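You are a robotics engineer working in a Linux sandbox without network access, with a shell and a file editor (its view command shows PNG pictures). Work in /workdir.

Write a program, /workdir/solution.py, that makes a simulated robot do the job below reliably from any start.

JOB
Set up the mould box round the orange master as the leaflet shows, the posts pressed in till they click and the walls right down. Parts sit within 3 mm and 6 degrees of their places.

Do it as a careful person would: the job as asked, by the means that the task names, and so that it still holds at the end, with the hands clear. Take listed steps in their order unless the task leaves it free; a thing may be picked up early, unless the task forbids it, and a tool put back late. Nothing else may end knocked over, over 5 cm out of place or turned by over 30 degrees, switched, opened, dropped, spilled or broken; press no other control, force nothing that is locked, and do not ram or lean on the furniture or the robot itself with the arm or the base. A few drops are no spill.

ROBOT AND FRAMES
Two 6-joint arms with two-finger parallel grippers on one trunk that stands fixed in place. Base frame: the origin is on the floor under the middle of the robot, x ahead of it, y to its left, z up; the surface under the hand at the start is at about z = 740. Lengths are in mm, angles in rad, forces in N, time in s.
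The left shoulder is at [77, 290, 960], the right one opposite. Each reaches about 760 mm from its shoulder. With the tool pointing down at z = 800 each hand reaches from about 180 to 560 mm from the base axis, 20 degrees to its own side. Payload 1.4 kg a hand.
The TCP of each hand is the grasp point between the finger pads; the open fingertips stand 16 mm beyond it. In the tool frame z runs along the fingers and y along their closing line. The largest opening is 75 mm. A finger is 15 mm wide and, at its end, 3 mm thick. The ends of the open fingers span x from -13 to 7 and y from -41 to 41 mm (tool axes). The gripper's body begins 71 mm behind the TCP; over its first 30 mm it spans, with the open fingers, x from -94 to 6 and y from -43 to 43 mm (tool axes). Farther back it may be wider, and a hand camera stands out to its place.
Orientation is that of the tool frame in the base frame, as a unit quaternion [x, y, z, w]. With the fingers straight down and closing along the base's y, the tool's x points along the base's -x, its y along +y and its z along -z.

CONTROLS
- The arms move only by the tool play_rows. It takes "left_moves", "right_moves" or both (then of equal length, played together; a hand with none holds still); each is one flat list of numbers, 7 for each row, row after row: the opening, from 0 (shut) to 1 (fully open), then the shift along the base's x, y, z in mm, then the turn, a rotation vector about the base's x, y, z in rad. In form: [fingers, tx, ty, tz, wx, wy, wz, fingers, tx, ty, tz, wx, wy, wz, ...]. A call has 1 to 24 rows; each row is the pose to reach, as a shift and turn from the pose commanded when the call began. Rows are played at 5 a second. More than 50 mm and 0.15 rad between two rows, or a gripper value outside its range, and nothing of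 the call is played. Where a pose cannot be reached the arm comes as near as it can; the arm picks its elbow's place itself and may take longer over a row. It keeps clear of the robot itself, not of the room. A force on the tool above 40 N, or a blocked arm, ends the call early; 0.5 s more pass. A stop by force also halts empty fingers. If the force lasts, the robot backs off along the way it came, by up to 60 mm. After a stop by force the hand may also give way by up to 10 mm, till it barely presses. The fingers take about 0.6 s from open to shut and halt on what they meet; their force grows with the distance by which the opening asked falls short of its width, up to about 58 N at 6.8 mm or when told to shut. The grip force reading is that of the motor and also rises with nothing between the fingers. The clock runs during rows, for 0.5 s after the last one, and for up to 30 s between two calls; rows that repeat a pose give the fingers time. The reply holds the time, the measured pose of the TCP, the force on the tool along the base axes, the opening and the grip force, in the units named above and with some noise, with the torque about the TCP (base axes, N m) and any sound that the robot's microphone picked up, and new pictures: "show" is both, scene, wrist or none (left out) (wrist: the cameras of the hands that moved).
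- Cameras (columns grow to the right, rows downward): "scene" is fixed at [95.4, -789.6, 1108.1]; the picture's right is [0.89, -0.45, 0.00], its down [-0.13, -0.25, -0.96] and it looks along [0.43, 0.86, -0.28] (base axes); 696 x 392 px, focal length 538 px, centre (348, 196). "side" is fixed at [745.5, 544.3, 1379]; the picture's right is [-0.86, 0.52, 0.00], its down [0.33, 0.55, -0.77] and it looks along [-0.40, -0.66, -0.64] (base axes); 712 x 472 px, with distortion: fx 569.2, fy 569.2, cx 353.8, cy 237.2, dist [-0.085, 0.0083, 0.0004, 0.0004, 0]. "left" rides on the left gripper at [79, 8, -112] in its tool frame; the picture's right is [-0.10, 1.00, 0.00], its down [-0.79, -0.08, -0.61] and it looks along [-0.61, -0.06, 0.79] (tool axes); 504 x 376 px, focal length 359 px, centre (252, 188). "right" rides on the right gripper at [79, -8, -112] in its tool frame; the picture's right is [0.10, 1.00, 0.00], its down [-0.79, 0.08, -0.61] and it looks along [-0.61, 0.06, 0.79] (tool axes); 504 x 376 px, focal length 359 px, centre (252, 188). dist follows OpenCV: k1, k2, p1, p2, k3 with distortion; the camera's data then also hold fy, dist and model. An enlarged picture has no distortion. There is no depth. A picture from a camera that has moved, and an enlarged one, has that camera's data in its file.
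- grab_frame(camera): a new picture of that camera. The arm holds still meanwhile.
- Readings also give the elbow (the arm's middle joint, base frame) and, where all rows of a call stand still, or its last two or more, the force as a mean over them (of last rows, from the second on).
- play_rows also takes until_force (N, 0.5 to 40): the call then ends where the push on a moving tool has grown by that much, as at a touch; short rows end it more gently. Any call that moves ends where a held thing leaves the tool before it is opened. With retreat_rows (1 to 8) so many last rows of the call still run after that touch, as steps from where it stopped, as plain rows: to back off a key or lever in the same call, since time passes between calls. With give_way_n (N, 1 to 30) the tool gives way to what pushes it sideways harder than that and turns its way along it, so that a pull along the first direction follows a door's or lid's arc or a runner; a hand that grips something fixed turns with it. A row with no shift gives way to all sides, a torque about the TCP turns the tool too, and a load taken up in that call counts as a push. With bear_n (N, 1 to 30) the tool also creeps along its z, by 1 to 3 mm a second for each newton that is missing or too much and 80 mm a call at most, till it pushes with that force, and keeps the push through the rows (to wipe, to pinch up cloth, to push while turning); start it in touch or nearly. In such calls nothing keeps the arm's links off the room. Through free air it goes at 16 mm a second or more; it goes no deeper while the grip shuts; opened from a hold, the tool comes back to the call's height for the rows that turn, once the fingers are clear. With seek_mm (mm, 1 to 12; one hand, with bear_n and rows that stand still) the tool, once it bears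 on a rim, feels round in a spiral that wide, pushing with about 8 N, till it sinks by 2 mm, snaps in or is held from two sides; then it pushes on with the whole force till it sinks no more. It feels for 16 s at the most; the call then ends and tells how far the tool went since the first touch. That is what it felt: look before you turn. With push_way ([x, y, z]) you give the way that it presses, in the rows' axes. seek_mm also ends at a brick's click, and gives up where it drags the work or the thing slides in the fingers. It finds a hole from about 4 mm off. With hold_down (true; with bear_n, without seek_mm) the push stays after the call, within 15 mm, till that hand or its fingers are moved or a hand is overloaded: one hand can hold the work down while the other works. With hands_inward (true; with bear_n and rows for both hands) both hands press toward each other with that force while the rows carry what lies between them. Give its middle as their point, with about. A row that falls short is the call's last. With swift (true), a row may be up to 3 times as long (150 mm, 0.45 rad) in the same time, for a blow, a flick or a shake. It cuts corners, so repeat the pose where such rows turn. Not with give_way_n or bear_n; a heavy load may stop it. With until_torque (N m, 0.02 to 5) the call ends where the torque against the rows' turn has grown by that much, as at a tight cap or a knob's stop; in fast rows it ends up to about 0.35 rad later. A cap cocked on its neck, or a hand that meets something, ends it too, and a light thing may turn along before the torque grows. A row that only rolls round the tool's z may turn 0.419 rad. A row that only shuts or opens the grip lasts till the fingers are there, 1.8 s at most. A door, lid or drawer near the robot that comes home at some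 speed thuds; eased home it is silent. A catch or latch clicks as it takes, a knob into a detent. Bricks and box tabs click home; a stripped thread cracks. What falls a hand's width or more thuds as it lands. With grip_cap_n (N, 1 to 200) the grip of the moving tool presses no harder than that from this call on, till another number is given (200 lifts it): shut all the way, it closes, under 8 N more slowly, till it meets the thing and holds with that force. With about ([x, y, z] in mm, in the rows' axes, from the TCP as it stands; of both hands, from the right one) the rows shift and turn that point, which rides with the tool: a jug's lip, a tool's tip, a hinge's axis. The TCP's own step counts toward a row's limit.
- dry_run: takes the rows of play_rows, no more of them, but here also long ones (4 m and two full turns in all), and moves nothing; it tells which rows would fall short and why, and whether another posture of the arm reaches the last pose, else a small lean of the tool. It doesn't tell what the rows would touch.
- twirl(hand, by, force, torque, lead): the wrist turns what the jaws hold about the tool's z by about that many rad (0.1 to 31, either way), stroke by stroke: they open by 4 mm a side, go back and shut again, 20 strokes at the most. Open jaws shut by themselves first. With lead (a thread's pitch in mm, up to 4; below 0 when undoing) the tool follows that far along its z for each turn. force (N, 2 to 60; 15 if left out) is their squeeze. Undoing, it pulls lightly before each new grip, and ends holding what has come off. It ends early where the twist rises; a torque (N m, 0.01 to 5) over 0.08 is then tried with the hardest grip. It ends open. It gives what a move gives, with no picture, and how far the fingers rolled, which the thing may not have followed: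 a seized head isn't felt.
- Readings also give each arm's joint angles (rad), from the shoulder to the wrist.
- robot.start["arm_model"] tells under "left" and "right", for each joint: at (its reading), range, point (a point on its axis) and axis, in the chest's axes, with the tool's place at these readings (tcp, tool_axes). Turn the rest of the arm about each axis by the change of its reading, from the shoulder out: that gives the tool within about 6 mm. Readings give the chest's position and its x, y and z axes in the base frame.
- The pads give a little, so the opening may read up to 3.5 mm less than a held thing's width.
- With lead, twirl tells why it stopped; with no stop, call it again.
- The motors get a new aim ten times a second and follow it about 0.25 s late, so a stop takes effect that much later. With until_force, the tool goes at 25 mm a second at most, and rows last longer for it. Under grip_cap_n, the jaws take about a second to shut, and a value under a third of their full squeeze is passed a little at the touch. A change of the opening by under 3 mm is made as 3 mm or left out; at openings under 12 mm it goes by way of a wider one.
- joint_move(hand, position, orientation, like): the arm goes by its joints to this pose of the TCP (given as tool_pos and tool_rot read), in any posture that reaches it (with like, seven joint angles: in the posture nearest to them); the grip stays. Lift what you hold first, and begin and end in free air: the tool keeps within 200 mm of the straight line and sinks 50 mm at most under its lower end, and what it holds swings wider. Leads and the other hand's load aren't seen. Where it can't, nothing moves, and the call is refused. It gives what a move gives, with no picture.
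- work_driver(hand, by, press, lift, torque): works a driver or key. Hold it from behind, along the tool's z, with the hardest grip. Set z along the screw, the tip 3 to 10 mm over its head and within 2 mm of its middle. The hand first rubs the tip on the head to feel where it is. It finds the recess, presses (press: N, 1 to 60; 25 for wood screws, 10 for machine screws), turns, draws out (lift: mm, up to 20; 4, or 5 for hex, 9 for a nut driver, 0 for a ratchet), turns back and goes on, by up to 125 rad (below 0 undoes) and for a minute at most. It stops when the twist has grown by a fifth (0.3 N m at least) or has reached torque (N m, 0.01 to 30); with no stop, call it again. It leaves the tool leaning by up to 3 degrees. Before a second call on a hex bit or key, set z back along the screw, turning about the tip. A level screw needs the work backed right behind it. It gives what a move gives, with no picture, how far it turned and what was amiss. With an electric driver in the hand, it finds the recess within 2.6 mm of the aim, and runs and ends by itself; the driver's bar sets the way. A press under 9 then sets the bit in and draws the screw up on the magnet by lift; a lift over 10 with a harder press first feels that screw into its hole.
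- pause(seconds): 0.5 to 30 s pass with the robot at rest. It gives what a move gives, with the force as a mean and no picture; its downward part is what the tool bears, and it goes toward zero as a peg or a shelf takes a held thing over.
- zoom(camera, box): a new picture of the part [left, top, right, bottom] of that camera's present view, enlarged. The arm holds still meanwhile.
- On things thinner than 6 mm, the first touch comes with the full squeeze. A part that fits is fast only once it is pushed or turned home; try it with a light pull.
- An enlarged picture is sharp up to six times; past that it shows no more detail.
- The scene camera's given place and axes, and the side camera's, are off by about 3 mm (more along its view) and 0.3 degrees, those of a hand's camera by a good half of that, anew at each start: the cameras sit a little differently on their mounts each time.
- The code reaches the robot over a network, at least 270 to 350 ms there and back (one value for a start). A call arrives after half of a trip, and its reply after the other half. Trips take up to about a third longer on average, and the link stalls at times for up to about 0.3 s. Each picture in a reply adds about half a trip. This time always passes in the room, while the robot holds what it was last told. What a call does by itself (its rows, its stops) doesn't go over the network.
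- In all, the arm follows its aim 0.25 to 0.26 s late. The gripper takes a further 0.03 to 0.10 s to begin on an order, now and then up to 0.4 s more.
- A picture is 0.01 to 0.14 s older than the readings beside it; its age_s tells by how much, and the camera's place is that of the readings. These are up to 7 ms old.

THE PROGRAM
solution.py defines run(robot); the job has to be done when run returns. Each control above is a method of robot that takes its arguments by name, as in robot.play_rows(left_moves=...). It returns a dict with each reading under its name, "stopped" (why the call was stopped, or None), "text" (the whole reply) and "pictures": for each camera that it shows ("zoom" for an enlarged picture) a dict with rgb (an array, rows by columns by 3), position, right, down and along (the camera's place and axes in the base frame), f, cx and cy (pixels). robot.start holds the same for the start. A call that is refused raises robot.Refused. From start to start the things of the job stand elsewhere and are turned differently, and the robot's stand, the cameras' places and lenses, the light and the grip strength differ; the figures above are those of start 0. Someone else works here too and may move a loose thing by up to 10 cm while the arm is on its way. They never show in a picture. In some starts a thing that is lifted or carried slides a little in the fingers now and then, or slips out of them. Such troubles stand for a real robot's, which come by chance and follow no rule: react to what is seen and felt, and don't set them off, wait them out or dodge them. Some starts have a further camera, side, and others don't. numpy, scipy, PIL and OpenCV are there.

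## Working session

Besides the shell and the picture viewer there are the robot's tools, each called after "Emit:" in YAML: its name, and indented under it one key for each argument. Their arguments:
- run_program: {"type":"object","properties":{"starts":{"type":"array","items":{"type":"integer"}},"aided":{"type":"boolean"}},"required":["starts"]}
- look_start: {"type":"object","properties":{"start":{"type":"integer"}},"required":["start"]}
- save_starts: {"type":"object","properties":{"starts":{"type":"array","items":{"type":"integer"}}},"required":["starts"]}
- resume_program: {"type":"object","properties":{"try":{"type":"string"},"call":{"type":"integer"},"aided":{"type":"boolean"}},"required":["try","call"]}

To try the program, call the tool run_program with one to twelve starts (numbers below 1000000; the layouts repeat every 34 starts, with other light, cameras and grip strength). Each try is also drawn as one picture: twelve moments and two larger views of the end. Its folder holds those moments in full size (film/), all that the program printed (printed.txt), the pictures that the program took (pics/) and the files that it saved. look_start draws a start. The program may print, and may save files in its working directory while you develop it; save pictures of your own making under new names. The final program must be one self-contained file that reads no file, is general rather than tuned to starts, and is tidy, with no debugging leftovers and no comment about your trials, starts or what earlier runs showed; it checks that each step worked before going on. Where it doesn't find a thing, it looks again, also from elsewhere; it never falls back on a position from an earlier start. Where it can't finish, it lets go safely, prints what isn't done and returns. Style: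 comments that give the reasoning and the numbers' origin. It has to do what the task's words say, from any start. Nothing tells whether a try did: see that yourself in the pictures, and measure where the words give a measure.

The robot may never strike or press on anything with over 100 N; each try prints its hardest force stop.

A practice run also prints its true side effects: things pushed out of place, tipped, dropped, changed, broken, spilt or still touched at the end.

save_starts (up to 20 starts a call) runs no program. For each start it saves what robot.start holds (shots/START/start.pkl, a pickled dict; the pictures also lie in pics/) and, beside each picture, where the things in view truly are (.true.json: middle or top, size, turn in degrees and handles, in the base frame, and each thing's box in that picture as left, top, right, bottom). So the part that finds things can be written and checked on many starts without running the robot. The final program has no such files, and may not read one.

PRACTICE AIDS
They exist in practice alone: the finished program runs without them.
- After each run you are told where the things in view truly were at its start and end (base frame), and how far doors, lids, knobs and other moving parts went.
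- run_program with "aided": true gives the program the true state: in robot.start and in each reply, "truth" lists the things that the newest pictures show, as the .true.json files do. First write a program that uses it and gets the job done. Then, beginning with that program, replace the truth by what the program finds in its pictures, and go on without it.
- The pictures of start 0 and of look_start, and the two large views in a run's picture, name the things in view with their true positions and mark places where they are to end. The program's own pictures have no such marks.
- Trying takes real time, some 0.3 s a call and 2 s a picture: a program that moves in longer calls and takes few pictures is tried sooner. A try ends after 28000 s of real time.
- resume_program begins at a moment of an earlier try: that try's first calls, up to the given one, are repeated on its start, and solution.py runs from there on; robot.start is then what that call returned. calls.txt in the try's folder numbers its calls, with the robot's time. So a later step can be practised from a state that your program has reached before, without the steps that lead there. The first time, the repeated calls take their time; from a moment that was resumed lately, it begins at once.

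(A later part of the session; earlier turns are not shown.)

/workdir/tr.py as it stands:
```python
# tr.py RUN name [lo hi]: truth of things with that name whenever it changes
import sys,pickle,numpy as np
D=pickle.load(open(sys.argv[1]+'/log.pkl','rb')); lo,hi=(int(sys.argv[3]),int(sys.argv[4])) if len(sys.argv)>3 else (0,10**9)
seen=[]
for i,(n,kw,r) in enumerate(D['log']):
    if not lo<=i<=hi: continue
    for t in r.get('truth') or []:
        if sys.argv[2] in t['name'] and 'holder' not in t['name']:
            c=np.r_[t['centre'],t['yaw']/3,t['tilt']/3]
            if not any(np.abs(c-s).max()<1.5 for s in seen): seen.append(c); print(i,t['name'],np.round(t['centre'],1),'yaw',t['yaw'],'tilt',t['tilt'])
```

```bash
cd /workdir; ls runs/023_start150 runs/023_start150/film | head -40; cat runs/023_start150/printed.txt | cut -c1-200; python3 nl.py runs/023_start150 500 99999 move,trouble,pass,placed,drill,fallen,sunk,check | tail -90
```

```text
runs/023_start150:
calls.txt
film
film.png
log.pkl
pics
printed.txt
solution.py

runs/023_start150/film:
00_0s.png
01_75s.png
02_131s.png
03_268s.png
04_518s.png
05_797s.png
06_995s.png
07_1376s.png
08_1896s.png
09_2463s.png
10_2731s.png
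11_3032s.png
cal 14 1.4 [array([-0.6,  0.1, -0.6,  2. , -2.1,  2.7]), array([ 0.3,  0.5, -0.5, -0.5,  1.4, -5.9])]
DRILL white wall way [ 355. -119.  867.] 535
TROUBLE Moved the white wall slipped out 538
TROUBLE Trouble the right hand has met something 558
TROUBLE Moved no way was found to move a white wall 598
TROUBLE Moved no way was found to move a white wall 613
TROUBLE Moved no way was found to move a white wall 625
TROUBLE Moved no way was found to move a white wall 637
DRILL white wall lift [371. -49. 943.] 679
TROUBLE Moved the white wall slipped out 682
DRILL blue wall lift [ 386. -154.  824.] 778
TROUBLE Moved the blue wall slipped out 781
TROUBLE Trouble the blue wall has slid in the fingers 810
TROUBLE Trouble the blue wall has slid in the fingers 820
DRILL blue wall lift [ 472. -190.  795.] 913
TROUBLE Moved the blue wall slipped out 916
TROUBLE Trouble the bridge didn't go in 1046
TROUBLE Trouble the bridge didn't go in 1124
TROUBLE Trouble the bridge didn't go in 1223
TROUBLE Trouble the bridge didn't go in 1291
TROUBLE Trouble the bridge didn't go in 1394
TROUBLE Trouble the bridge didn't go in 1461
Stopped: the bridge didn't go in.
Not built in: 1 x bridge, 1 x funnel.
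cpu 540 s, wall 2970 s, 1469 calls {'play_rows': [791, 1081.8], 'joint_move': [41, 17.6], 'grab_frame': [297, 172.2], 'zoom': [336, 214.6], 'pause': [4, 1.4]}
550 move white wall right 24.2 tilt 30 None
557 trouble the right hand has met something
560 move white wall right 2.3 tilt 12 [  0. -42.]
587 sunk [-0.5 -0.4 31.7 -0.6 -0.2 -0.3]
597 placed white wall 0.90 [ 0.1 -0.3 -0.2 -0.2 -0.1  0. ]
597 trouble no way was found to move a white wall
612 fallen white wall 0.86 [ 340.3 -113.1  771.1] up [-0.01, -0.84, -0.54]
612 trouble no way was found to move a white wall
624 fallen white wall 0.86 [298.3 -97.4 743.3] up [-0.01, 0.84, 0.54]
624 trouble no way was found to move a white wall
636 fallen white wall 0.87 [298.3 -97.6 743.5] up [0.01, -0.84, 0.54]
636 trouble no way was found to move a white wall
648 fallen white wall 0.86 [ 338.5 -113.4  772. ] up [-0.01, -0.84, -0.54]
648 move white wall right 30.4 tilt 30 None
663 pass right white wall 2.0 [ 375.5 -108.9  958.8] z [0.21, 0.76, -0.61] taker z [0.58, -0.19, -0.79]
678 drill white wall lift
681 trouble the white wall slipped out
695 fallen white wall 0.71 [475.7 -94.2 750.3] up [0.17, 0.93, 0.33]
695 move white wall right 13.1 tilt 90 None
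709 pass right white wall 42.6 [346.9 -58.9 912.9] z [0.43, 0.51, -0.75] taker z [0.08, -0.71, -0.7]
723 pass left white wall 1.9 [ 365.6    8.8 1020.9] z [0.03, -0.69, -0.73] taker z [0.48, 0.6, -0.64]
755 sunk [-0.5 -0.6 31.  -0.8  0.2  0.1]
765 placed white wall 0.95 [ 0.1 -0.3 -0.1 -0.2  0.   0. ]
765 move blue wall right 2.0 tilt 12 [-55.   0.]
777 drill blue wall lift
780 trouble the blue wall slipped out
793 fallen blue wall 0.81 [ 387.2 -154.2  799.8] up [-0.02, 0.0, -1.0]
793 move blue wall right 5.5 tilt 120 None
803 pass right blue wall 1.9 [ 474.3  -91.4 1026.3] z [0.31, 0.83, -0.47] taker z [0.31, -0.95, -0.06]
809 trouble the blue wall has slid in the fingers
813 pass right blue wall 1.9 [ 467.6  -70.7 1027.6] z [0.31, 0.83, -0.47] taker z [0.3, -0.95, -0.05]
819 trouble the blue wall has slid in the fingers
823 pass right blue wall 1.9 [ 473.8  -85.9 1026.1] z [0.31, 0.83, -0.47] taker z [0.3, -0.95, -0.06]
860 sunk [ 0.3 -2.  54.8 -0.6 -0.3 -0.1]
869 sunk [ 0.8 -1.1 54.1 -1.2 -0.3  0.1]
878 sunk [ 1.2 -2.  53.2 -0.5 -0.1  0.3]
890 sunk [-0.3 -0.  28.8  0.9  0.5  0.1]
900 placed blue wall 0.43 [-0.4 -0.  -0.  -0.1 -0.2  0.2]
900 move blue wall right 2.0 tilt 12 [-55.   0.]
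912 drill blue wall lift
915 trouble the blue wall slipped out
928 fallen blue wall 0.75 [ 474.6 -193.3  746.2] up [0.01, 0.0, 1.0]
928 move blue wall right 2.0 tilt 12 [-55.   0.]
950 sunk [-0.2 -0.1 32.4  0.5  0.4 -0.2]
960 placed blue wall 0.80 [-0.   0.1 -0.2  0.   0.1  0.1]
960 move bridge left 9.4 tilt 36 [0. 0.]
988 sunk [ 2.2  0.6  4.1  0.6 -0.7  0.4]
999 sunk [ 2.2 -0.5  4.4  0.6 -0.4 -0.1]
1010 sunk [ 2.4 -0.2  4.5  0.5 -0.3 -0.1]
1023 sunk [ 2.1 -1.   4.4  0.3 -0.5 -0. ]
1036 sunk [ 1.9  1.3  4.1  1.  -0.4  0.1]
1044 sunk [ 1.3 -1.9  4.6 -0.2 -0.5 -0.1]
1045 trouble the bridge didn't go in
1069 sunk [ 2.   0.8  4.1  0.5 -0.7 -0.1]
1077 sunk [ 2.1 -0.5  4.5 -0.5 -0.7  0.2]
1090 sunk [ 2.2 -0.   4.1  0.9 -0.4 -0.2]
1098 sunk [ 0.6 -1.1  4.1  0.4 -0.9 -0.1]
1110 sunk [ 2.   0.9  4.   0.7 -0.7  0.2]
1122 sunk [ 1.9 -3.4  4.7 -0.6 -0.7 -0.1]
1123 trouble the bridge didn't go in
1138 move bridge left 1.7 tilt 0 [0. 0.]
1163 sunk [-0.1  1.1  4.3  0.6 -0.4 -0.2]
1171 sunk [-0.  -0.8  4.2  0.1 -0.7 -0.4]
1197 sunk [ 2.1  0.5  4.2  0.7 -0.5 -0.1]
1205 sunk [ 0.2 -1.   4.2  0.3 -0.7 -0.1]
1213 sunk [ 0.5  2.6  4.5  0.7 -0.2  0.1]
1221 sunk [ 1.6 -3.6  4.5 -0.5 -0.7 -0.4]
1222 trouble the bridge didn't go in
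1241 sunk [ 1.1 -1.1  3.7  0.4 -1.1  0.2]
1249 sunk [ 2.2  0.1  4.1  0.1 -0.8 -0. ]
1260 sunk [ 1.8  0.1  3.   0.7 -1.8 -0. ]
1268 sunk [ 0.1  1.   3.9  0.6 -0.8 -0.1]
1276 sunk [ 1.   0.6  4.7  0.  -0.2  0.2]
1289 sunk [ 0.7 -2.5  4.5 -0.4 -0.7  0.1]
1290 trouble the bridge didn't go in
1304 move bridge left 2.5 tilt 15 [0. 0.]
1329 sunk [ 0.1  0.2  4.3  0.2 -0.5 -0. ]
1342 sunk [ 1.4 -0.3  4.4  0.1 -0.5 -0. ]
1353 sunk [ 2.3  1.2  4.3  0.5 -0.4 -0.1]
1371 sunk [ 0.2 -0.2  4.3  0.  -0.5 -0.1]
1384 sunk [ 1.   1.8  4.2  0.6 -0.4  0.1]
1392 sunk [ 1.6 -1.6  4.6 -0.  -0.2  0.1]
1393 trouble the bridge didn't go in
1416 sunk [ 2.  -0.9  4.   0.2 -0.9 -0.1]
1424 sunk [ 0.3 -0.4  4.3 -0.1 -0.6  0.1]
1435 sunk [ 2.4  0.4  4.4  0.1 -0.6  0.1]
1443 sunk [ 0.1 -0.2  4.2  0.3 -0.6 -0.1]
1451 sunk [ 0.9  1.5  4.3 -0.  -0.6  0.2]
1459 sunk [ 0.7 -2.7  4.5  0.1 -0.4 -0.1]
1460 trouble the bridge didn't go in
```

```bash
cd /workdir; cat src/c_parts.py
```

```text
# ---------------------------------------------------------------- the things of the job

# The sizes are the parts' own, measured in enlarged pictures; where they lie is always found anew.
TABLE = 740.0
PLATE_TOP, HOLDER_TOP = 16.0, 20.0
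SOCKETS = [(x, y) for x in (-55, 55) for y in (-42, 42)]
HOLDER_SOCKETS = [(x, y) for x in (-26, 26) for y in (-26, 26)]


def add_sockets(shape, places, z):
    for at in places:
        shape.loop(rectangle(7.4, 7.4, z, at), 4, 1.5, 0.5)
        shape.loop(rectangle(6.2, 6.2, z - 1.25, at), 3, 1.5)


def slab(hx, hy, top):
    """A block with rounded corners and a 1 mm chamfer round its top."""
    shape = Shape().solid(np.vstack([rectangle(hx, hy, 0), rectangle(hx, hy, top - 1.5)]))
    shape.loop(rectangle(hx, hy, top - 1), 7, 7, 0.5)
    shape.loop(rectangle(hx - 1, hy - 1, top), 7, 7, 0.5)
    shape.loop(rectangle(hx, hy, 0.3), 7, 7)
    return shape


def plate_shape():
    shape = slab(85, 70, PLATE_TOP)
    add_sockets(shape, SOCKETS, PLATE_TOP)
    shape.circle(2.75, 24, 6)
    shape.flank(4, 17, 4, 21.5, 2)
    return shape


def post_holder_shape():
    shape = slab(52, 52, HOLDER_TOP)
    add_sockets(shape, HOLDER_SOCKETS, HOLDER_TOP)
    return shape


def funnel_holder_shape():
    shape = slab(28, 28, 24)
    shape.circle(6.2, 22.7, 12)
    return shape


def post_shape():
    """Origin at the shoulder: a core with four corner bars, tapered on top, and the tenon below."""
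    shape = Shape().solid(box_corners((-5, 5), (-5, 5), (0, 54)))
    shape.solid(np.vstack([rectangle(6, 6, 0), rectangle(6, 6, -8), rectangle(5, 5, -9)]))
    for k in range(4):
        R = rot_z(k * np.pi / 2)
        low, mid, top = (np.array([[s, s, z], [10, s, z], [10, 10, z], [s, 10, z]]) @ R.T
                         for s, z in ((2.85, 0), (2.85, 53), (4.45, 56)))
        shape.solid(np.vstack([low, mid, top]))
        shape.loop(top, 2, 0.7)
        shape.line(low[2], top[2], 4, 1)
        for i in (1, 3):
            shape.line(low[i], mid[i], 4, 1, 0.7)
            shape.line(low[i], low[2], 2, 0.7)
        shape.line(R @ [6, 6, 0], R @ [6, 6, -8], 2.3, 0.7)
        shape.line(R @ [5, -2.85, 54], R @ [5, 2.85, 54], 2.2, 0.7, 0.7)
    shape.loop(rectangle(5, 5, -9), 2, 0.7, 0.7)
    shape.loop(rectangle(6, 6, -8), 2.2, 0.7, 0.7)
    return shape


def wall_shape(half, notch):
    """Origin in the middle of the lower edge; x runs along the wall."""
    rim = [(half, 0), (half, 52), *notch, *[(-x, z) for x, z in notch[::-1]], (-half, 52), (-half, 0)]
    shape = Shape().solid(box_corners((-half, half), (-2.5, 2.5), (0, min(z for _, z in rim[1:-1]))))
    for sign in (-1, 1):
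        if notch:
            shape.solid([[sign * x, y, z] for x, z in rim[:4] for y in (-2.5, 2.5)])
        shape.loop(np.array([[x, sign * 2.5, z] for x, z in rim]), 3.5, 0.7)
    # Seen edge-on, as it is in the hand, only the short edges tell where a wall is along itself.
    for x, z in rim:
        shape.line([x, -2.5, z], [x, 2.5, z], 0.6, 0.7, 1.5)
    for x in (-half, half) if notch else ():
        shape.line([x, -2.5, 48], [x, 2.5, 48], 0.6, 0.7, 0.5)      # a seam
    return shape


def bridge_shape():
    """Origin on the ground between the feet; the bar spans z 9 to 18."""
    shape = Shape().solid(box_corners((-69, 69), (-13, 13), (9, 17.5)))
    shape.loop(rectangle(68.8, 12.8, 17.7), 3.5, 1)
    for sign in (-1, 1):
        foot = [(58.1, 9), (61.1, 0), (69, 0), (69, 17.5)]
        shape.solid([[sign * x, y, z] for x, z in foot for y in (-13, 13)])
        shape.line([-58, sign * 13, 9], [58, sign * 13, 9], 4, 1)
        for z in (0, 9):            # the foot's lower edge, and its seam with the bar
            shape.line([sign * 69, -13, z], [sign * 69, 13, z], 3, 1)
        for (x0, z0), (x1, z1) in zip(foot, foot[1:]):
            for y in (-13, 13):
                shape.line([sign * x0, y, z0], [sign * x1, y, z1], 2.5, 0.7)
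        shape.line([sign * 61.1, -13, 0], [sign * 61.1, 13, 0], 3, 1)
    shape.circle(7.5, 18, 12, 0.5)
    shape.circle(6.2, 16.7, 16)
    shape.circle(6.2, 9, 16)
    return shape


def funnel_shape():
    """Origin at the tip of the spout."""
    shape = Shape().solid(np.vstack([ring(24, 46, 32), ring(24, 35, 32), ring(10.4, 16.7, 32), ring(10.4, 15, 32)]))
    shape.solid(np.vstack([ring(5.75, 15), ring(5.75, 0)]))
    shape.circle(24, 46, 36)
    shape.circle(22.1, 46, 36, 0.7)
    shape.circle(24, 35, 30, 0.5)
    shape.circle(10.4, 15, 18, 0.7)
    shape.circle(5.6, 0.3, 14)
    shape.flank(24, 35, 24, 46, 3)
    shape.flank(10.4, 16.7, 24, 35, 6)
    shape.flank(5.75, 1, 5.75, 15, 4)
    return shape


def master_shape():
    shape = Shape().solid(np.vstack([ring(23.3, 1, 32), ring(23.3, 30, 32), ring(21.8, 32, 32)]))
    shape.circle(21.8, 32, 36)
    shape.circle(19.2, 32, 36)
    shape.circle(23.3, 1, 36, 0.5)
    shape.circle(4.5, 1, 12)                # the hole for the plate's pin
    shape.flank(23.3, 2, 23.3, 29, 7)
    return shape


def hold(tip, tilt, lean=0.0, skew=0.0):
    """Tool pose in a part's axes: the fingers close along y and end at `tip`.

    A tilt (degrees) above 0 lowers the hand's camera; lean and skew set the pads askew on the part.
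    """
    R = rot_z(skew * DEG) @ rot([lean * DEG, 0, 0]) @ rot([0, -tilt * DEG, 0]) @ np.diag([-1.0, 1, -1])
    return pose(R, tip - R @ [1, 0, 16])


def all_round(R, at, width, beyond, tilts=(*range(-165, -29, 15), *range(75, 181, 15)), cost=3):
    """Holds for a part that has fallen: they close along R's y through the point `at`, which the fingertips pass by `beyond`."""
    return [(pose(R, at) @ hold(np.zeros(3), tilt) @ pose(None, [0, 0, beyond]), width, cost) for tilt in tilts]


class Kind:
    """A kind of thing: its looks, its like turns about z, the ways it rests and the ways to hold it.

    A grip is (the tool's pose in the thing's axes, the width between the pads, its cost: 0 if upright and in the middle).
    `entry` is the height above its place at which it meets the lead-in on its way down; below `inside` it is past it.
    """

    def __init__(self, name, shape, colour, turns, rests, grips=(), entry=0, inside=0):
        self.name, self.shape, self.colour = name, shape, colour
        self.turns = np.array([pose(rot_z(2 * np.pi * k / turns)) for k in range(turns)])
        self.round = turns > 4
        self.corners = np.vstack(shape.corners)
        self.middle = (self.corners.min(0) + self.corners.max(0)) / 2
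        self.bulk = Shape().solid(self.corners)
        points = np.random.default_rng(0).uniform(self.corners.min(0), self.corners.max(0), (600, 3))
        self.core = points[shape.distance(points) < -0.8]
        self.rests = [self.resting(R, height) for R, height in rests]
        self.holds = np.array([T for T, _, _ in grips])
        self.widths = np.array([width for _, width, _ in grips])
        self.costs = np.array([cost for _, _, cost in grips])
        # A part that is gripped askew turns till it lies flat on the pads: that hold is listed before its askew ones.
        self.square = np.array([np.abs(T[:3, 1]).max() > 0.9999 for T in self.holds], bool)
        self.settled = np.maximum.accumulate(np.arange(len(grips)) * self.square).astype(int)
        self.entry, self.inside, self.tip = entry, inside, self.corners[:, 2].min() * UP

    def resting(self, R, height):
        """The pose with this turn, the middle over the origin and the lowest corner at a height over the table."""
        return pose(R, [*-(R @ self.middle)[:2], TABLE + height - (self.corners @ R[2]).min()])

    def falls(self):
        """Poses about 15 degrees apart for all the ways in which it may lie or lean: low down, or on top of the box."""
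        ups = np.zeros((0, 3))
        for up in [*np.eye(3), *-np.eye(3), *unit(np.random.default_rng(0).normal(size=(2000, 3)))]:
            if not (ups @ (self.turns[:, :3, :3] @ up).T > np.cos(13 * DEG)).any():
                ups = np.vstack([ups, up])
        turns = [rot([0, -np.arccos(z), 0]) @ rot_z(-np.arctan2(y, x)) for x, y, z in ups]
        return [self.resting(R, height) for R in turns for height in (8, 50)]

    def skin(self, rest):
        """Points of a resting thing that show its colour from wherever above it is seen."""
        points, (low, *_, high) = apply(rest, self.core), np.sort(apply(rest, self.corners)[:, 2])
        points = points[points[:, 2] > low + 0.45 * (high - low)][:24]
        if self.colour == "metal" and np.abs(rest[2, :3]).max() > 0.999:        # its sides mirror the table
            points[:, 2] = high
        return points


LEVEL, ON_SIDE = np.eye(3), rot([0, np.pi / 2, 0])
ENDWAYS = rot([np.pi / 2, 0, 0])        # for holds that close along a part's z


def post_grips():
    grips = [(hold([0, 0, 32], tilt), 20, abs(tilt) / 40) for tilt in (0, 12, 24, 36, 48, -12, -24)]
    # Held aslant, a post can be both taken off the table and stood up.
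    grips += [(hold([-2.5 * np.sign(tilt), 0, z], tilt), 20, 1.5) for tilt in (-42, -48, -54, 54, 59, 64) for z in (36, 42)]
    # From straight above, a lying post can only be laid elsewhere: by its sides or by its ends.
    grips += [(hold([-2.5 * np.sign(tilt), 0, z], tilt), 20, abs(z - 28) / 20 + abs(abs(tilt) - 90) / 40)
              for tilt in (-70, -90, -110, 70, 90, 110) for z in (8, 18, 28, 38, 48)]
    grips += [(pose(R, [0, 0, 23.5]) @ hold([0, 0, -3], 0), 65, 2.5) for R in (ENDWAYS, ENDWAYS.T)]
    return grips + all_round(LEVEL, [0, 0, 12], 20, 6, (130, 150, 165, 180, -165, -150, -130))


def wall_grips(half):
    # A hand that leans across the wall reaches farther; as it shuts, the wall turns flat onto the pads.
    grips = [(hold([x, 0, 33], tilt, lean), round(5 + 38 * np.sin(abs(lean) * DEG)), abs(tilt) / 40 + abs(x) / 30 + abs(lean))
             for tilt in (0, 12, 24, 33, 41, 48, 54, 60, -12, -24) for x in (-26, -18, -9, 0, 9, 18, 26)
             for lean in (0, -3, 3, -6, 6, -9, 9, -12, 12, -16, 16)]
    # A wall that lies flat can only be taken by its upper and lower edges: beside the notch, or at an end that juts out.
    grips += [grip for R in (ENDWAYS, ENDWAYS.T) for x in (-25, 25, 3.5 - half, half - 3.5)
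              for grip in all_round(R, [x, 0, 26], 52, 0.5, range(-45, 46, 15), 8)]
    # One that leans on something is taken by its faces, if need be only 9 mm from an edge.
    grips += [grip for x in (-15, 15) for grip in all_round(LEVEL, [x, 0, 26], 5, -8)]
    return grips + [(hold([x, 0, z], tilt), 5, 6) for x in (9 - half, -20, 20, half - 9) for z in (9, 43)
                    for tilt in range(-165, 181, 15) if np.cos(tilt * DEG) * (z - 26) > 0 or np.sin(tilt * DEG) * x < -20]


def bridge_grips():
    # Far out and crosswise, it is only reached by a hand that is set askew on it, and that leans outward as well.
    grips = [(hold([x, 0, z], tilt, lean * np.sign(skew), skew), round(26 / np.cos(skew * DEG) + 24 * abs(np.tan(skew * DEG))),
              abs(tilt) / 40 + abs(x) / 30 + abs(skew) / 5 + (lean + z - 7) / 3)
             for tilt, z in ((0, 7), (15, 7), (30, 7), (42, 7), (49, 7), (-15, 7), (36, 11.5), (45, 11.5), (53, 11.5))
             for x in (0, -22, 22, -50, 50) for skew in (0, -15, 15, -30, 30, -40, 40, -48, 48)
             for lean in ((0, 5, 10) if skew and z > 10 else (0,))]
    # Fallen, it lies on its back or on its side.
    grips += [grip for x in (-45, -22, 22, 45)
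              for grip in all_round(LEVEL, [x, 0, 13.5], 26, 2.5, (-60, -30, 120, 150, 165, 180, -165, -150, -120))]
    return grips + [grip for R in (ENDWAYS, ENDWAYS.T) for x in (-30, 30)
                    for grip in all_round(R, [x, 0, 13.5], 9, 3, range(-45, 46, 15))]


def cup_grips(width, heights):
    """The fingertips pass the axis by 6 mm, so that the pads' faces hold the widest part."""
    return [(hold([1 + 6 * np.sin(tilt * DEG), 0, z], tilt), width, abs(tilt - 10) / 40 + (z - heights[0]) / 8)
            for tilt in (0, 10, 20, 28, 36, 43, 49, 54, 58, 61, -12) for z in heights]


def master_grips():
    ends = [grip for R in (ENDWAYS, ENDWAYS.T) for grip in all_round(R, [0, 0, 16], 32, -4, [0])]
    return cup_grips(46.6, (14, 20, 26)) + all_round(LEVEL, [0, 0, 16], 46.6, 5) + ends


def funnel_grips():
    spout = all_round(LEVEL, [0, 0, 6], 11.5, 5, (90, 120, 150, 180, -150, -120, -90))
    return cup_grips(48, (29, 34)) + all_round(LEVEL, [0, 0, 39], 48, 4) + spout


PLATE = Kind("base plate", plate_shape(), "dark", 2, [(LEVEL, 0)])
POST = Kind("post", post_shape(), "metal", 4, [(LEVEL, HOLDER_TOP - 9), (ON_SIDE, 0)], post_grips(), 9, 4.5)
MASTER = Kind("master", master_shape(), "orange", 24, [(LEVEL, 1)], master_grips(), 8, 3.5)
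WHITE = Kind("white wall", wall_shape(49.5, []), "white", 2, [(LEVEL, 8)], wall_grips(49.5), 56, 45)
BLUE = Kind("blue wall", wall_shape(36.5, [(15.1, 52), (13.7, 48)]), "blue", 2, [(LEVEL, 8)], wall_grips(36.5), 56, 45)
BRIDGE = Kind("bridge", bridge_shape(), "yellow", 2, [(LEVEL, 0)], bridge_grips(), 4, 2)
FUNNEL = Kind("funnel", funnel_shape(), "red", 24, [(LEVEL, 0), (LEVEL, 9)], funnel_grips(), 15, 10.5)
POST_HOLDER = Kind("post holder", post_holder_shape(), "brown", 4, [(LEVEL, 0)])
WALL_HOLDER = Kind("wall holder", slab(58, 96, HOLDER_TOP), "brown", 2, [(LEVEL, 0)])
FUNNEL_HOLDER = Kind("funnel holder", funnel_holder_shape(), "brown", 4, [(LEVEL, 0)])

# The leaflet's steps in their order, with the parts' places in the plate's axes.
STEPS = [(POST, [pose(None, [x, y, PLATE_TOP]) for x, y in SOCKETS]),
         (MASTER, [pose(None, [0, 0, PLATE_TOP])]),
         (WHITE, [pose(None, [0, y, PLATE_TOP]) for y in (-42, 42)]),
         (BLUE, [pose(rot_z(np.pi / 2), [x, 0, PLATE_TOP]) for x in (-55, 55)]),
         (BRIDGE, [pose(None, [0, 0, PLATE_TOP + 39])]),
         (FUNNEL, [pose(None, [0, 0, PLATE_TOP + 42])])]


class Thing:
    def __init__(self, kind, T, merit=1.0):
        self.kind, self.T, self.merit = kind, T, merit
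        self.place = None               # its place in the plate's axes, once it is built in
        self.home = False               # whether it is right down there, and a post has clicked
        self.astray = False             # whether it may have fallen, and so may lie anyhow
        self.failures = 0               # how often in a row it couldn't be taken, or didn't go in

    @property
    def middle(self):
        return apply(self.T, self.kind.middle)

    @property
    def lying(self):
        return self.T[2, 2] < 0.5

    def distance(self, points):
        """Distance of the points from its convex hull; never too large, below 0 inside."""
        return self.kind.bulk.distance(apply(inv(self.T), points))


# ---------------------------------------------------------------- the hand (tool axes)

def hand_solids(width):
    """Corners of the convex pieces of the hand at this opening: the given sizes, and between them what pictures show."""
    sections = [[(6.5, 2.5, 16), (-4.5, 2.5, 16)], [(6.5, 6, 0), (-20, 4, 0)], [(6.5, 13, -22), (-42, 7, -22)],
                [(6.5, 18, -35), (-60, 10, -35)], [(6.5, 22, -48), (-93, 12, -48)], [(6.5, 23, -72), (-93, 23, -72)]]
    solids = [np.array([[x, sign * (width / 2 + y * outer), z] for x, y, z in a + b for outer in (0, 1)])
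              for a, b in zip(sections, sections[1:]) for sign in (-1, 1)]
    solids.append(box_corners((-94, 7), (-43, 43), (-100, -62)))
    solids.append(np.vstack([ring(31, z, 8) for z in (-100, -200)]) + [-44, 0, 0])
    solids.append(box_corners((72, 102), (-22, 22), (-137, -107)))      # the camera, on either hand
    solids.append(box_corners((-15, 72), (-13, 13), (-132, -120)))      # its stalk
    return solids


@lru_cache(None)
def hand_shape(width, whole=False):
    """The part of a hand that lies before its own camera, or the whole."""
    shape = Shape()
    for corners in hand_solids(width)[:None if whole else 11]:
        shape.solid(corners)
    return shape


@lru_cache(None)
def hand_points(width):
    """Points on the hand's edges and across its faces, and the room that each should keep."""
    points = []
    for corners in hand_solids(width):
        step = 4 if corners[:, 2].max() > -30 else 9
        for face in ConvexHull(corners).simplices:
            for a, b in zip(corners[face], corners[np.roll(face, 1)]):
                points.append(np.linspace(a, b, 2 + int(np.linalg.norm(b - a) / step)))
    points = np.unique(np.vstack(points).round(1), axis=0)
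    # Errors of the tool's angle count the more the farther a point is from the fingertips.
    return points, np.minimum(np.linalg.norm(points - [0, 0, 16], axis=1) / 30, 4)


def finger_edges():
    """The edges that a hand's camera sees of its fully open fingers."""
    shape = Shape()
    for sign in (-1, 1):
        side = np.array([1, sign, 1])
        shape.line(side * [5.3, 41.7, 8.4], side * [5.3, 45.0, -10.6], 1.5, 1)
        shape.line(side * [5.3, 45.0, -10.6], side * [5.3, 63.8, -55.6], 2.3, 2)
        shape.line(side * [-12.6, 37.5, 8.4], side * [-41.8, 38.8, -27.6], 2.4, 2)
        shape.line(side * [3.8, 37.5, 15], side * [-4.2, 37.5, 15], 1.1, 0.5)
    return shape
```

```bash
cd /workdir; python3 tr.py runs/023_start150 "blue wall" 760 1000; ls runs/023_start150/pics | grep -E '^(09[5-9]|1[0])' | head; ls runs/023_start150/pics | tail -5; tail -12 runs/023_start150/calls.txt | cut -c1-250
```

```text
760 notched blue wall [ 386. -156.  774.] yaw -112.0 tilt 0
760 notched blue wall [ 475. -193.  774.] yaw -112.0 tilt 0
776 notched blue wall [ 386. -157.  788.] yaw -112.0 tilt 1
777 notched blue wall [ 385. -157.  824.] yaw -112.0 tilt 1
801 notched blue wall [ 388. -156.  791.] yaw -111.0 tilt 0
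802 notched blue wall [ 387. -156.  872.] yaw -111.0 tilt 0
804 notched blue wall [ 490.  -69. 1004.] yaw -144.0 tilt 101
814 notched blue wall [ 483.  -48. 1007.] yaw -144.0 tilt 101
824 notched blue wall [ 488.  -61. 1005.] yaw -144.0 tilt 101
833 notched blue wall [ 490.  -62. 1006.] yaw -144.0 tilt 101
841 notched blue wall [441.  67. 865.] yaw -75.0 tilt 177
842 notched blue wall [440.  67. 861.] yaw -75.0 tilt 177
846 notched blue wall [443.  63. 843.] yaw -75.0 tilt 176
850 notched blue wall [443.  62. 847.] yaw -75.0 tilt 175
856 notched blue wall [443.  61. 838.] yaw -76.0 tilt 175
857 notched blue wall [442.  63. 833.] yaw -75.0 tilt 176
858 notched blue wall [443.  60. 836.] yaw -75.0 tilt 179
861 notched blue wall [441.  61. 840.] yaw -75.0 tilt 179
862 notched blue wall [443.  60. 844.] yaw -75.0 tilt 176
879 notched blue wall [441.  62. 842.] yaw -74.0 tilt 179
880 notched blue wall [441.  63. 845.] yaw -75.0 tilt 175
886 notched blue wall [443.  64. 836.] yaw -75.0 tilt 176
887 notched blue wall [442.  64. 831.] yaw -75.0 tilt 175
888 notched blue wall [443.  62. 813.] yaw -75.0 tilt 178
891 notched blue wall [443.  62. 789.] yaw -75.0 tilt 179
892 notched blue wall [443.  62. 782.] yaw -75.0 tilt 179
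911 notched blue wall [ 473. -193.  787.] yaw -112.0 tilt 0
912 notched blue wall [ 472. -193.  796.] yaw -112.0 tilt 1
936 notched blue wall [ 474. -194.  789.] yaw -112.0 tilt 0
937 notched blue wall [334.  33. 859.] yaw -75.0 tilt 0
938 notched blue wall [333.  32. 857.] yaw -75.0 tilt 1
943 notched blue wall [338.  33. 846.] yaw -75.0 tilt 6
946 notched blue wall [337.  32. 834.] yaw -75.0 tilt 5
947 notched blue wall [337.  32. 828.] yaw -75.0 tilt 6
948 notched blue wall [337.  33. 814.] yaw -75.0 tilt 0
951 notched blue wall [337.  34. 793.] yaw -75.0 tilt 0
952 notched blue wall [337.  34. 782.] yaw -75.0 tilt 0
096_left.json
096_left.png
097_zoom.json
097_zoom.png
098_zoom.json
098_zoom.png
099_zoom.json
099_zoom.png
1001_zoom.json
1001_zoom.png
993_right.png
995_right.json
995_right.png
997_right.json
997_right.png
1458 3000.8 s grab_frame
1459 3001.3 s zoom
1460 3004.4 s play_rows
1461 3007.1 s play_rows
1462 3009.0 s play_rows
1463 3014.7 s play_rows
1464 3017.2 s play_rows
1465 3020.9 s play_rows
1466 3024.3 s play_rows
1467 3025.4 s joint_move
1468 3029.5 s play_rows
1469 3031.4 s play_rows
```

View /workdir/runs/023_start150/film.png

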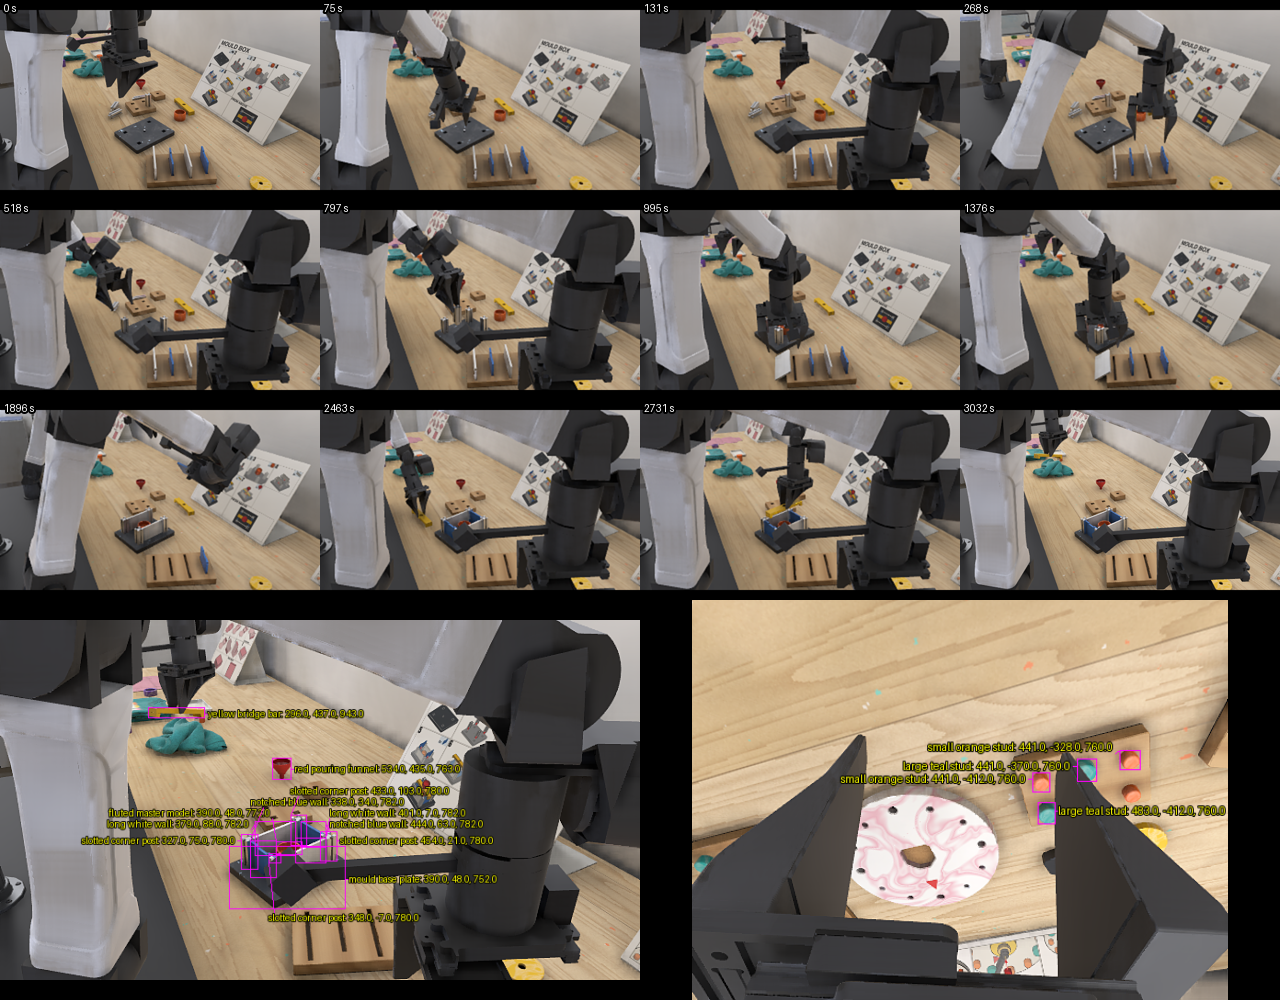

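```bash
cd /workdir; python3 - <<'E'
import pickle,numpy as np
D=pickle.load(open('runs/023_start150/log.pkl','rb'))
for i in range(1459,len(D['log'])):
    n,kw,r=D['log'][i]
    print(i,n,[k for k in kw],r.get('left_tool_pos'),r.get('right_tool_pos'),r.get('left_gripper_width'),r.get('stopped'), [l for l in r.get('text','').split('\n') if 'reach' in l or 'short' in l][:2])
E
python3 nl.py runs/023_start150 780 960 held,joint,near,examine,offered | cut -c1-200 | grep -v '^ ' | head -70
```

```text
1459 zoom ['camera', 'box'] None None None None []
1460 play_rows ['left_moves'] [385.1, 40.2, 829.5] [446.9, -144.2, 942.3] 25.2 None []
1461 play_rows ['left_moves'] [383.1, 41.2, 866.3] [446.9, -144.2, 942.3] 25.2 None []
1462 play_rows ['right_moves'] [383.2, 41.2, 866.5] [447.2, -145.5, 942.4] 25.2 None []
1463 play_rows ['right_moves'] [383.5, 40.9, 867.1] [332.5, -406.9, 958.8] 25.2 None []
1464 play_rows ['right_moves'] [383.6, 40.8, 867.3] [288.9, -442.2, 958.6] 25.2 None []
1465 play_rows ['left_moves'] [278.5, 190.2, 780.7] [288.8, -442.2, 958.6] 25.2 None ["left hand out of reach, approached as far as the arm can: row 14 (row 14: the arm would meet the robot's body; short by 6.0 mm and 0.0 rad)"]
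1466 play_rows ['left_moves'] [273.3, 193.9, 863.6] [288.6, -442.3, 958.6] 25.2 None []
1467 joint_move ['hand', 'position', 'orientation', 'like'] [278.9, 190.1, 870.7] [288.6, -442.3, 958.6] 25.2 None []
1468 play_rows ['left_moves'] [290.1, 441.7, 957.2] [288.5, -442.3, 958.6] 25.2 None []
1469 play_rows ['right_moves'] [290.1, 441.9, 957.3] [288.0, -441.4, 959.4] 25.2 None []
796 examine r blue wall [ 387.2 -154.2  799.8] 0.67 0.57 [-2.2 -1.7 -1.6  0.8 -0.2  0.4]
798 examine r blue wall [ 385.1 -155.9  798.2] 0.96 0.96 [ 1.   2.6 -1.  -1.3  1.   1.6]
798 near 0.96 [ 1.   2.6 -1. ]
803 held blue wall 0.78 [-1.5 -0.6  2.   0.1  0.1 -0. ]
807 offered blue wall 0.435264349269909 [[ -0.6   0.7  -0.4 502.4]
813 held blue wall 0.33 [-0.3 -1.1  0.   0.1  0.3  0.7]
817 offered blue wall 0.45499506794785033 [[ -0.6   0.7  -0.4 501.5]
823 held blue wall 0.41 [-1.1 -0.4  1.3 -0.2  0.4 -0.1]
827 offered blue wall 0.43013668409890726 [[ -0.6   0.7  -0.4 502.1]
832 examine l blue wall [500.8 -88.7 996. ] 0.51 0.31 0.33 0.51 0.35 0.21 [3.5 0.1 0.8 0.8 1.2 2.2]
832 near 0.51 [3.5 0.1 0.8]
840 held blue wall 0.48 [ 0.5 -0.7 -0.7 -0.1  1.4  0.2]
845 held blue wall 0.58 [ 1.1  0.  -5.4  0.1 -4.5 -0.1]
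845 joint blue wall [0.51 0.66 0.73] 1 [-0.1  0.2  0.4 -0.1  0.1  0. ] ERR [-0.2  0.1  1.4]
848 held blue wall 0.53 [-0.1  0.1 -0.3 -0.1 -0.   0.1]
848 joint blue wall [0.46 0.62 0.65 0.71] 2 [-0.1 -0.  -0.4  0.3  0.  -0.1] ERR [-0.4  0.7  0.5]
855 held blue wall 0.57 [ 0.2 -0.1 -0.3 -0.  -0.2 -0.1]
855 joint blue wall [0.49 0.68 0.64 0.7 ] 2 [-0.   0.  -0.1  0.   0.  -0. ] ERR [-0.2  0.4  0.6]
860 held blue wall 0.48 [-0.3 -0.   0.7  0.1 -0.   0.2]
860 joint blue wall [0.46 0.51 0.65 0.7 ] 2 [-0.  -0.  -0.4  0.2  0.1 -0. ] ERR [0.  0.5 0.8]
864 held blue wall 0.52 [ 0.2  0.4 -1.3 -0.1 -0.1 -0. ]
864 joint blue wall [0.47 0.62 0.67 0.71] 2 [-0.   0.  -0.3  0.2  0.  -0. ] ERR [-0. -0.  1.]
869 held blue wall 0.47 [-0.4 -0.2  0.2  0.1 -0.4 -0.1]
869 joint blue wall [0.46 0.55 0.65 0.69] 2 [-0.1  0.2 -0.7  0.5  0.1 -0.1] ERR [-0.3  0.   0. ]
873 held blue wall 0.50 [-0.3 -0.1 -0.4 -0.  -0.3  0.1]
873 joint blue wall [0.46 0.58 0.64 0.7 ] 2 [-0.  -0.  -0.4  0.3  0.1 -0. ] ERR [-1.   0.2  0.2]
878 held blue wall 0.55 [ 0.3  0.2  2.2 -0.   0.9 -0.1]
878 joint blue wall [0.49 0.6  0.59 0.69] 2 [ 0.1  0.2  0.4 -0.1 -0.   0.1] ERR [-0.1  0.5 -0.8]
882 held blue wall 0.56 [-0.4  0.2 -2.2 -0.  -1.  -0. ]
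882 joint blue wall [0.44 0.7  0.67 0.72] 2 [-0.  -0.  -0.4  0.2  0.  -0. ] ERR [-0.3  0.3  0.5]
885 held blue wall 0.55 [ 0.2 -0.1 -0.7  0.1 -0.3 -0. ]
885 joint blue wall [0.47 0.7  0.66 0.71] 2 [-0.  -0.  -0.3  0.2  0.  -0. ] ERR [-0.1 -0.6  1. ]
890 held blue wall 0.46 [ 0.  -0.9  2.6 -0.1  0.9  0. ]
890 joint blue wall [0.46 0.51 0.67 0.7 ] 2 [-0.   0.1  0.1  0.1  0.  -0. ] ERR [ 0.8  0.  -2.2]
894 held blue wall 0.32 [-0.7  0.3 -0.7  0.9 -0.1 -0.3]
894 joint blue wall [0.32 0.63 0.69] 1 [-0.2 -0.6  0.8 -0.4  1.6  0.3] ERR [ 0.4 -0.8 -0.5]
900 joint blue wall [0.43 0.65 0.69] 1 [-0.4  0.   0.  -0.  -0.2  0.2] ERR [ 0.  -0.2 -0.1]
906 examine r blue wall [ 470.3 -195.   748. ] 0.65 0.65 [ 2.5  1.2 -3.  -0.5 -0.1  1. ]
908 examine r blue wall [ 472.8 -193.5  745. ] 0.73 0.47 [ 1.2  3.7  1.6 -0.4  0.2  0.1]
908 near 0.73 [1.2 3.7 1.6]
931 examine r blue wall [ 474.6 -193.3  746.2] 0.62 0.31 0.24 0.31 0.62 0.15 [-2.6 -1.7 -1.1  0.3 -0.1  0.1]
933 examine r blue wall [ 472.  -195.   745.1] 0.73 0.44 [ 1.1  3.9  1.7 -0.2  0.3  0.1]
933 near 0.73 [1.1 3.9 1.7]
942 held blue wall 0.59 [-1.3 -0.6  0.5 -0.3 -0.4  0.6]
942 joint blue wall [0.67 0.58 0.57 0.63] 2 [ 0.   0.2 -0.2  0.1 -0.  -0.1] ERR [ 0.3 -0.1 -0.3]
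945 held blue wall 0.57 [-0.1 -0.3 -1.1  0.   0.2 -0.2]
945 joint blue wall [0.64 0.54 0.59 0.63] 2 [-0.   0.4 -0.2  0.1 -0.  -0.1] ERR [ 0.6  0.  -0.1]
950 held blue wall 0.61 [ 0.7  0.2  0.  -0.1 -0.2  0.2]
950 joint blue wall [0.71 0.52 0.61 0.62] 2 [-0.1  0.   0.1  0.   0.1  0.1] ERR [0.6 0.1 0.4]
954 held blue wall 0.71 [-2.9 -0.4  0.5  0.2 -1.1 -0.1]
954 joint blue wall [0.73 0.64 0.64] 1 [-0.1  0.8 -0.5  0.3 -0.1 -0. ] ERR [ 1.9  0.3 -1.5]
960 joint blue wall [0.8  0.72 0.65 0.62] 2 [-0.1  0.1 -0.1  0.1  0.1  0.1] ERR [-0.2  0.1 -0.2]
```

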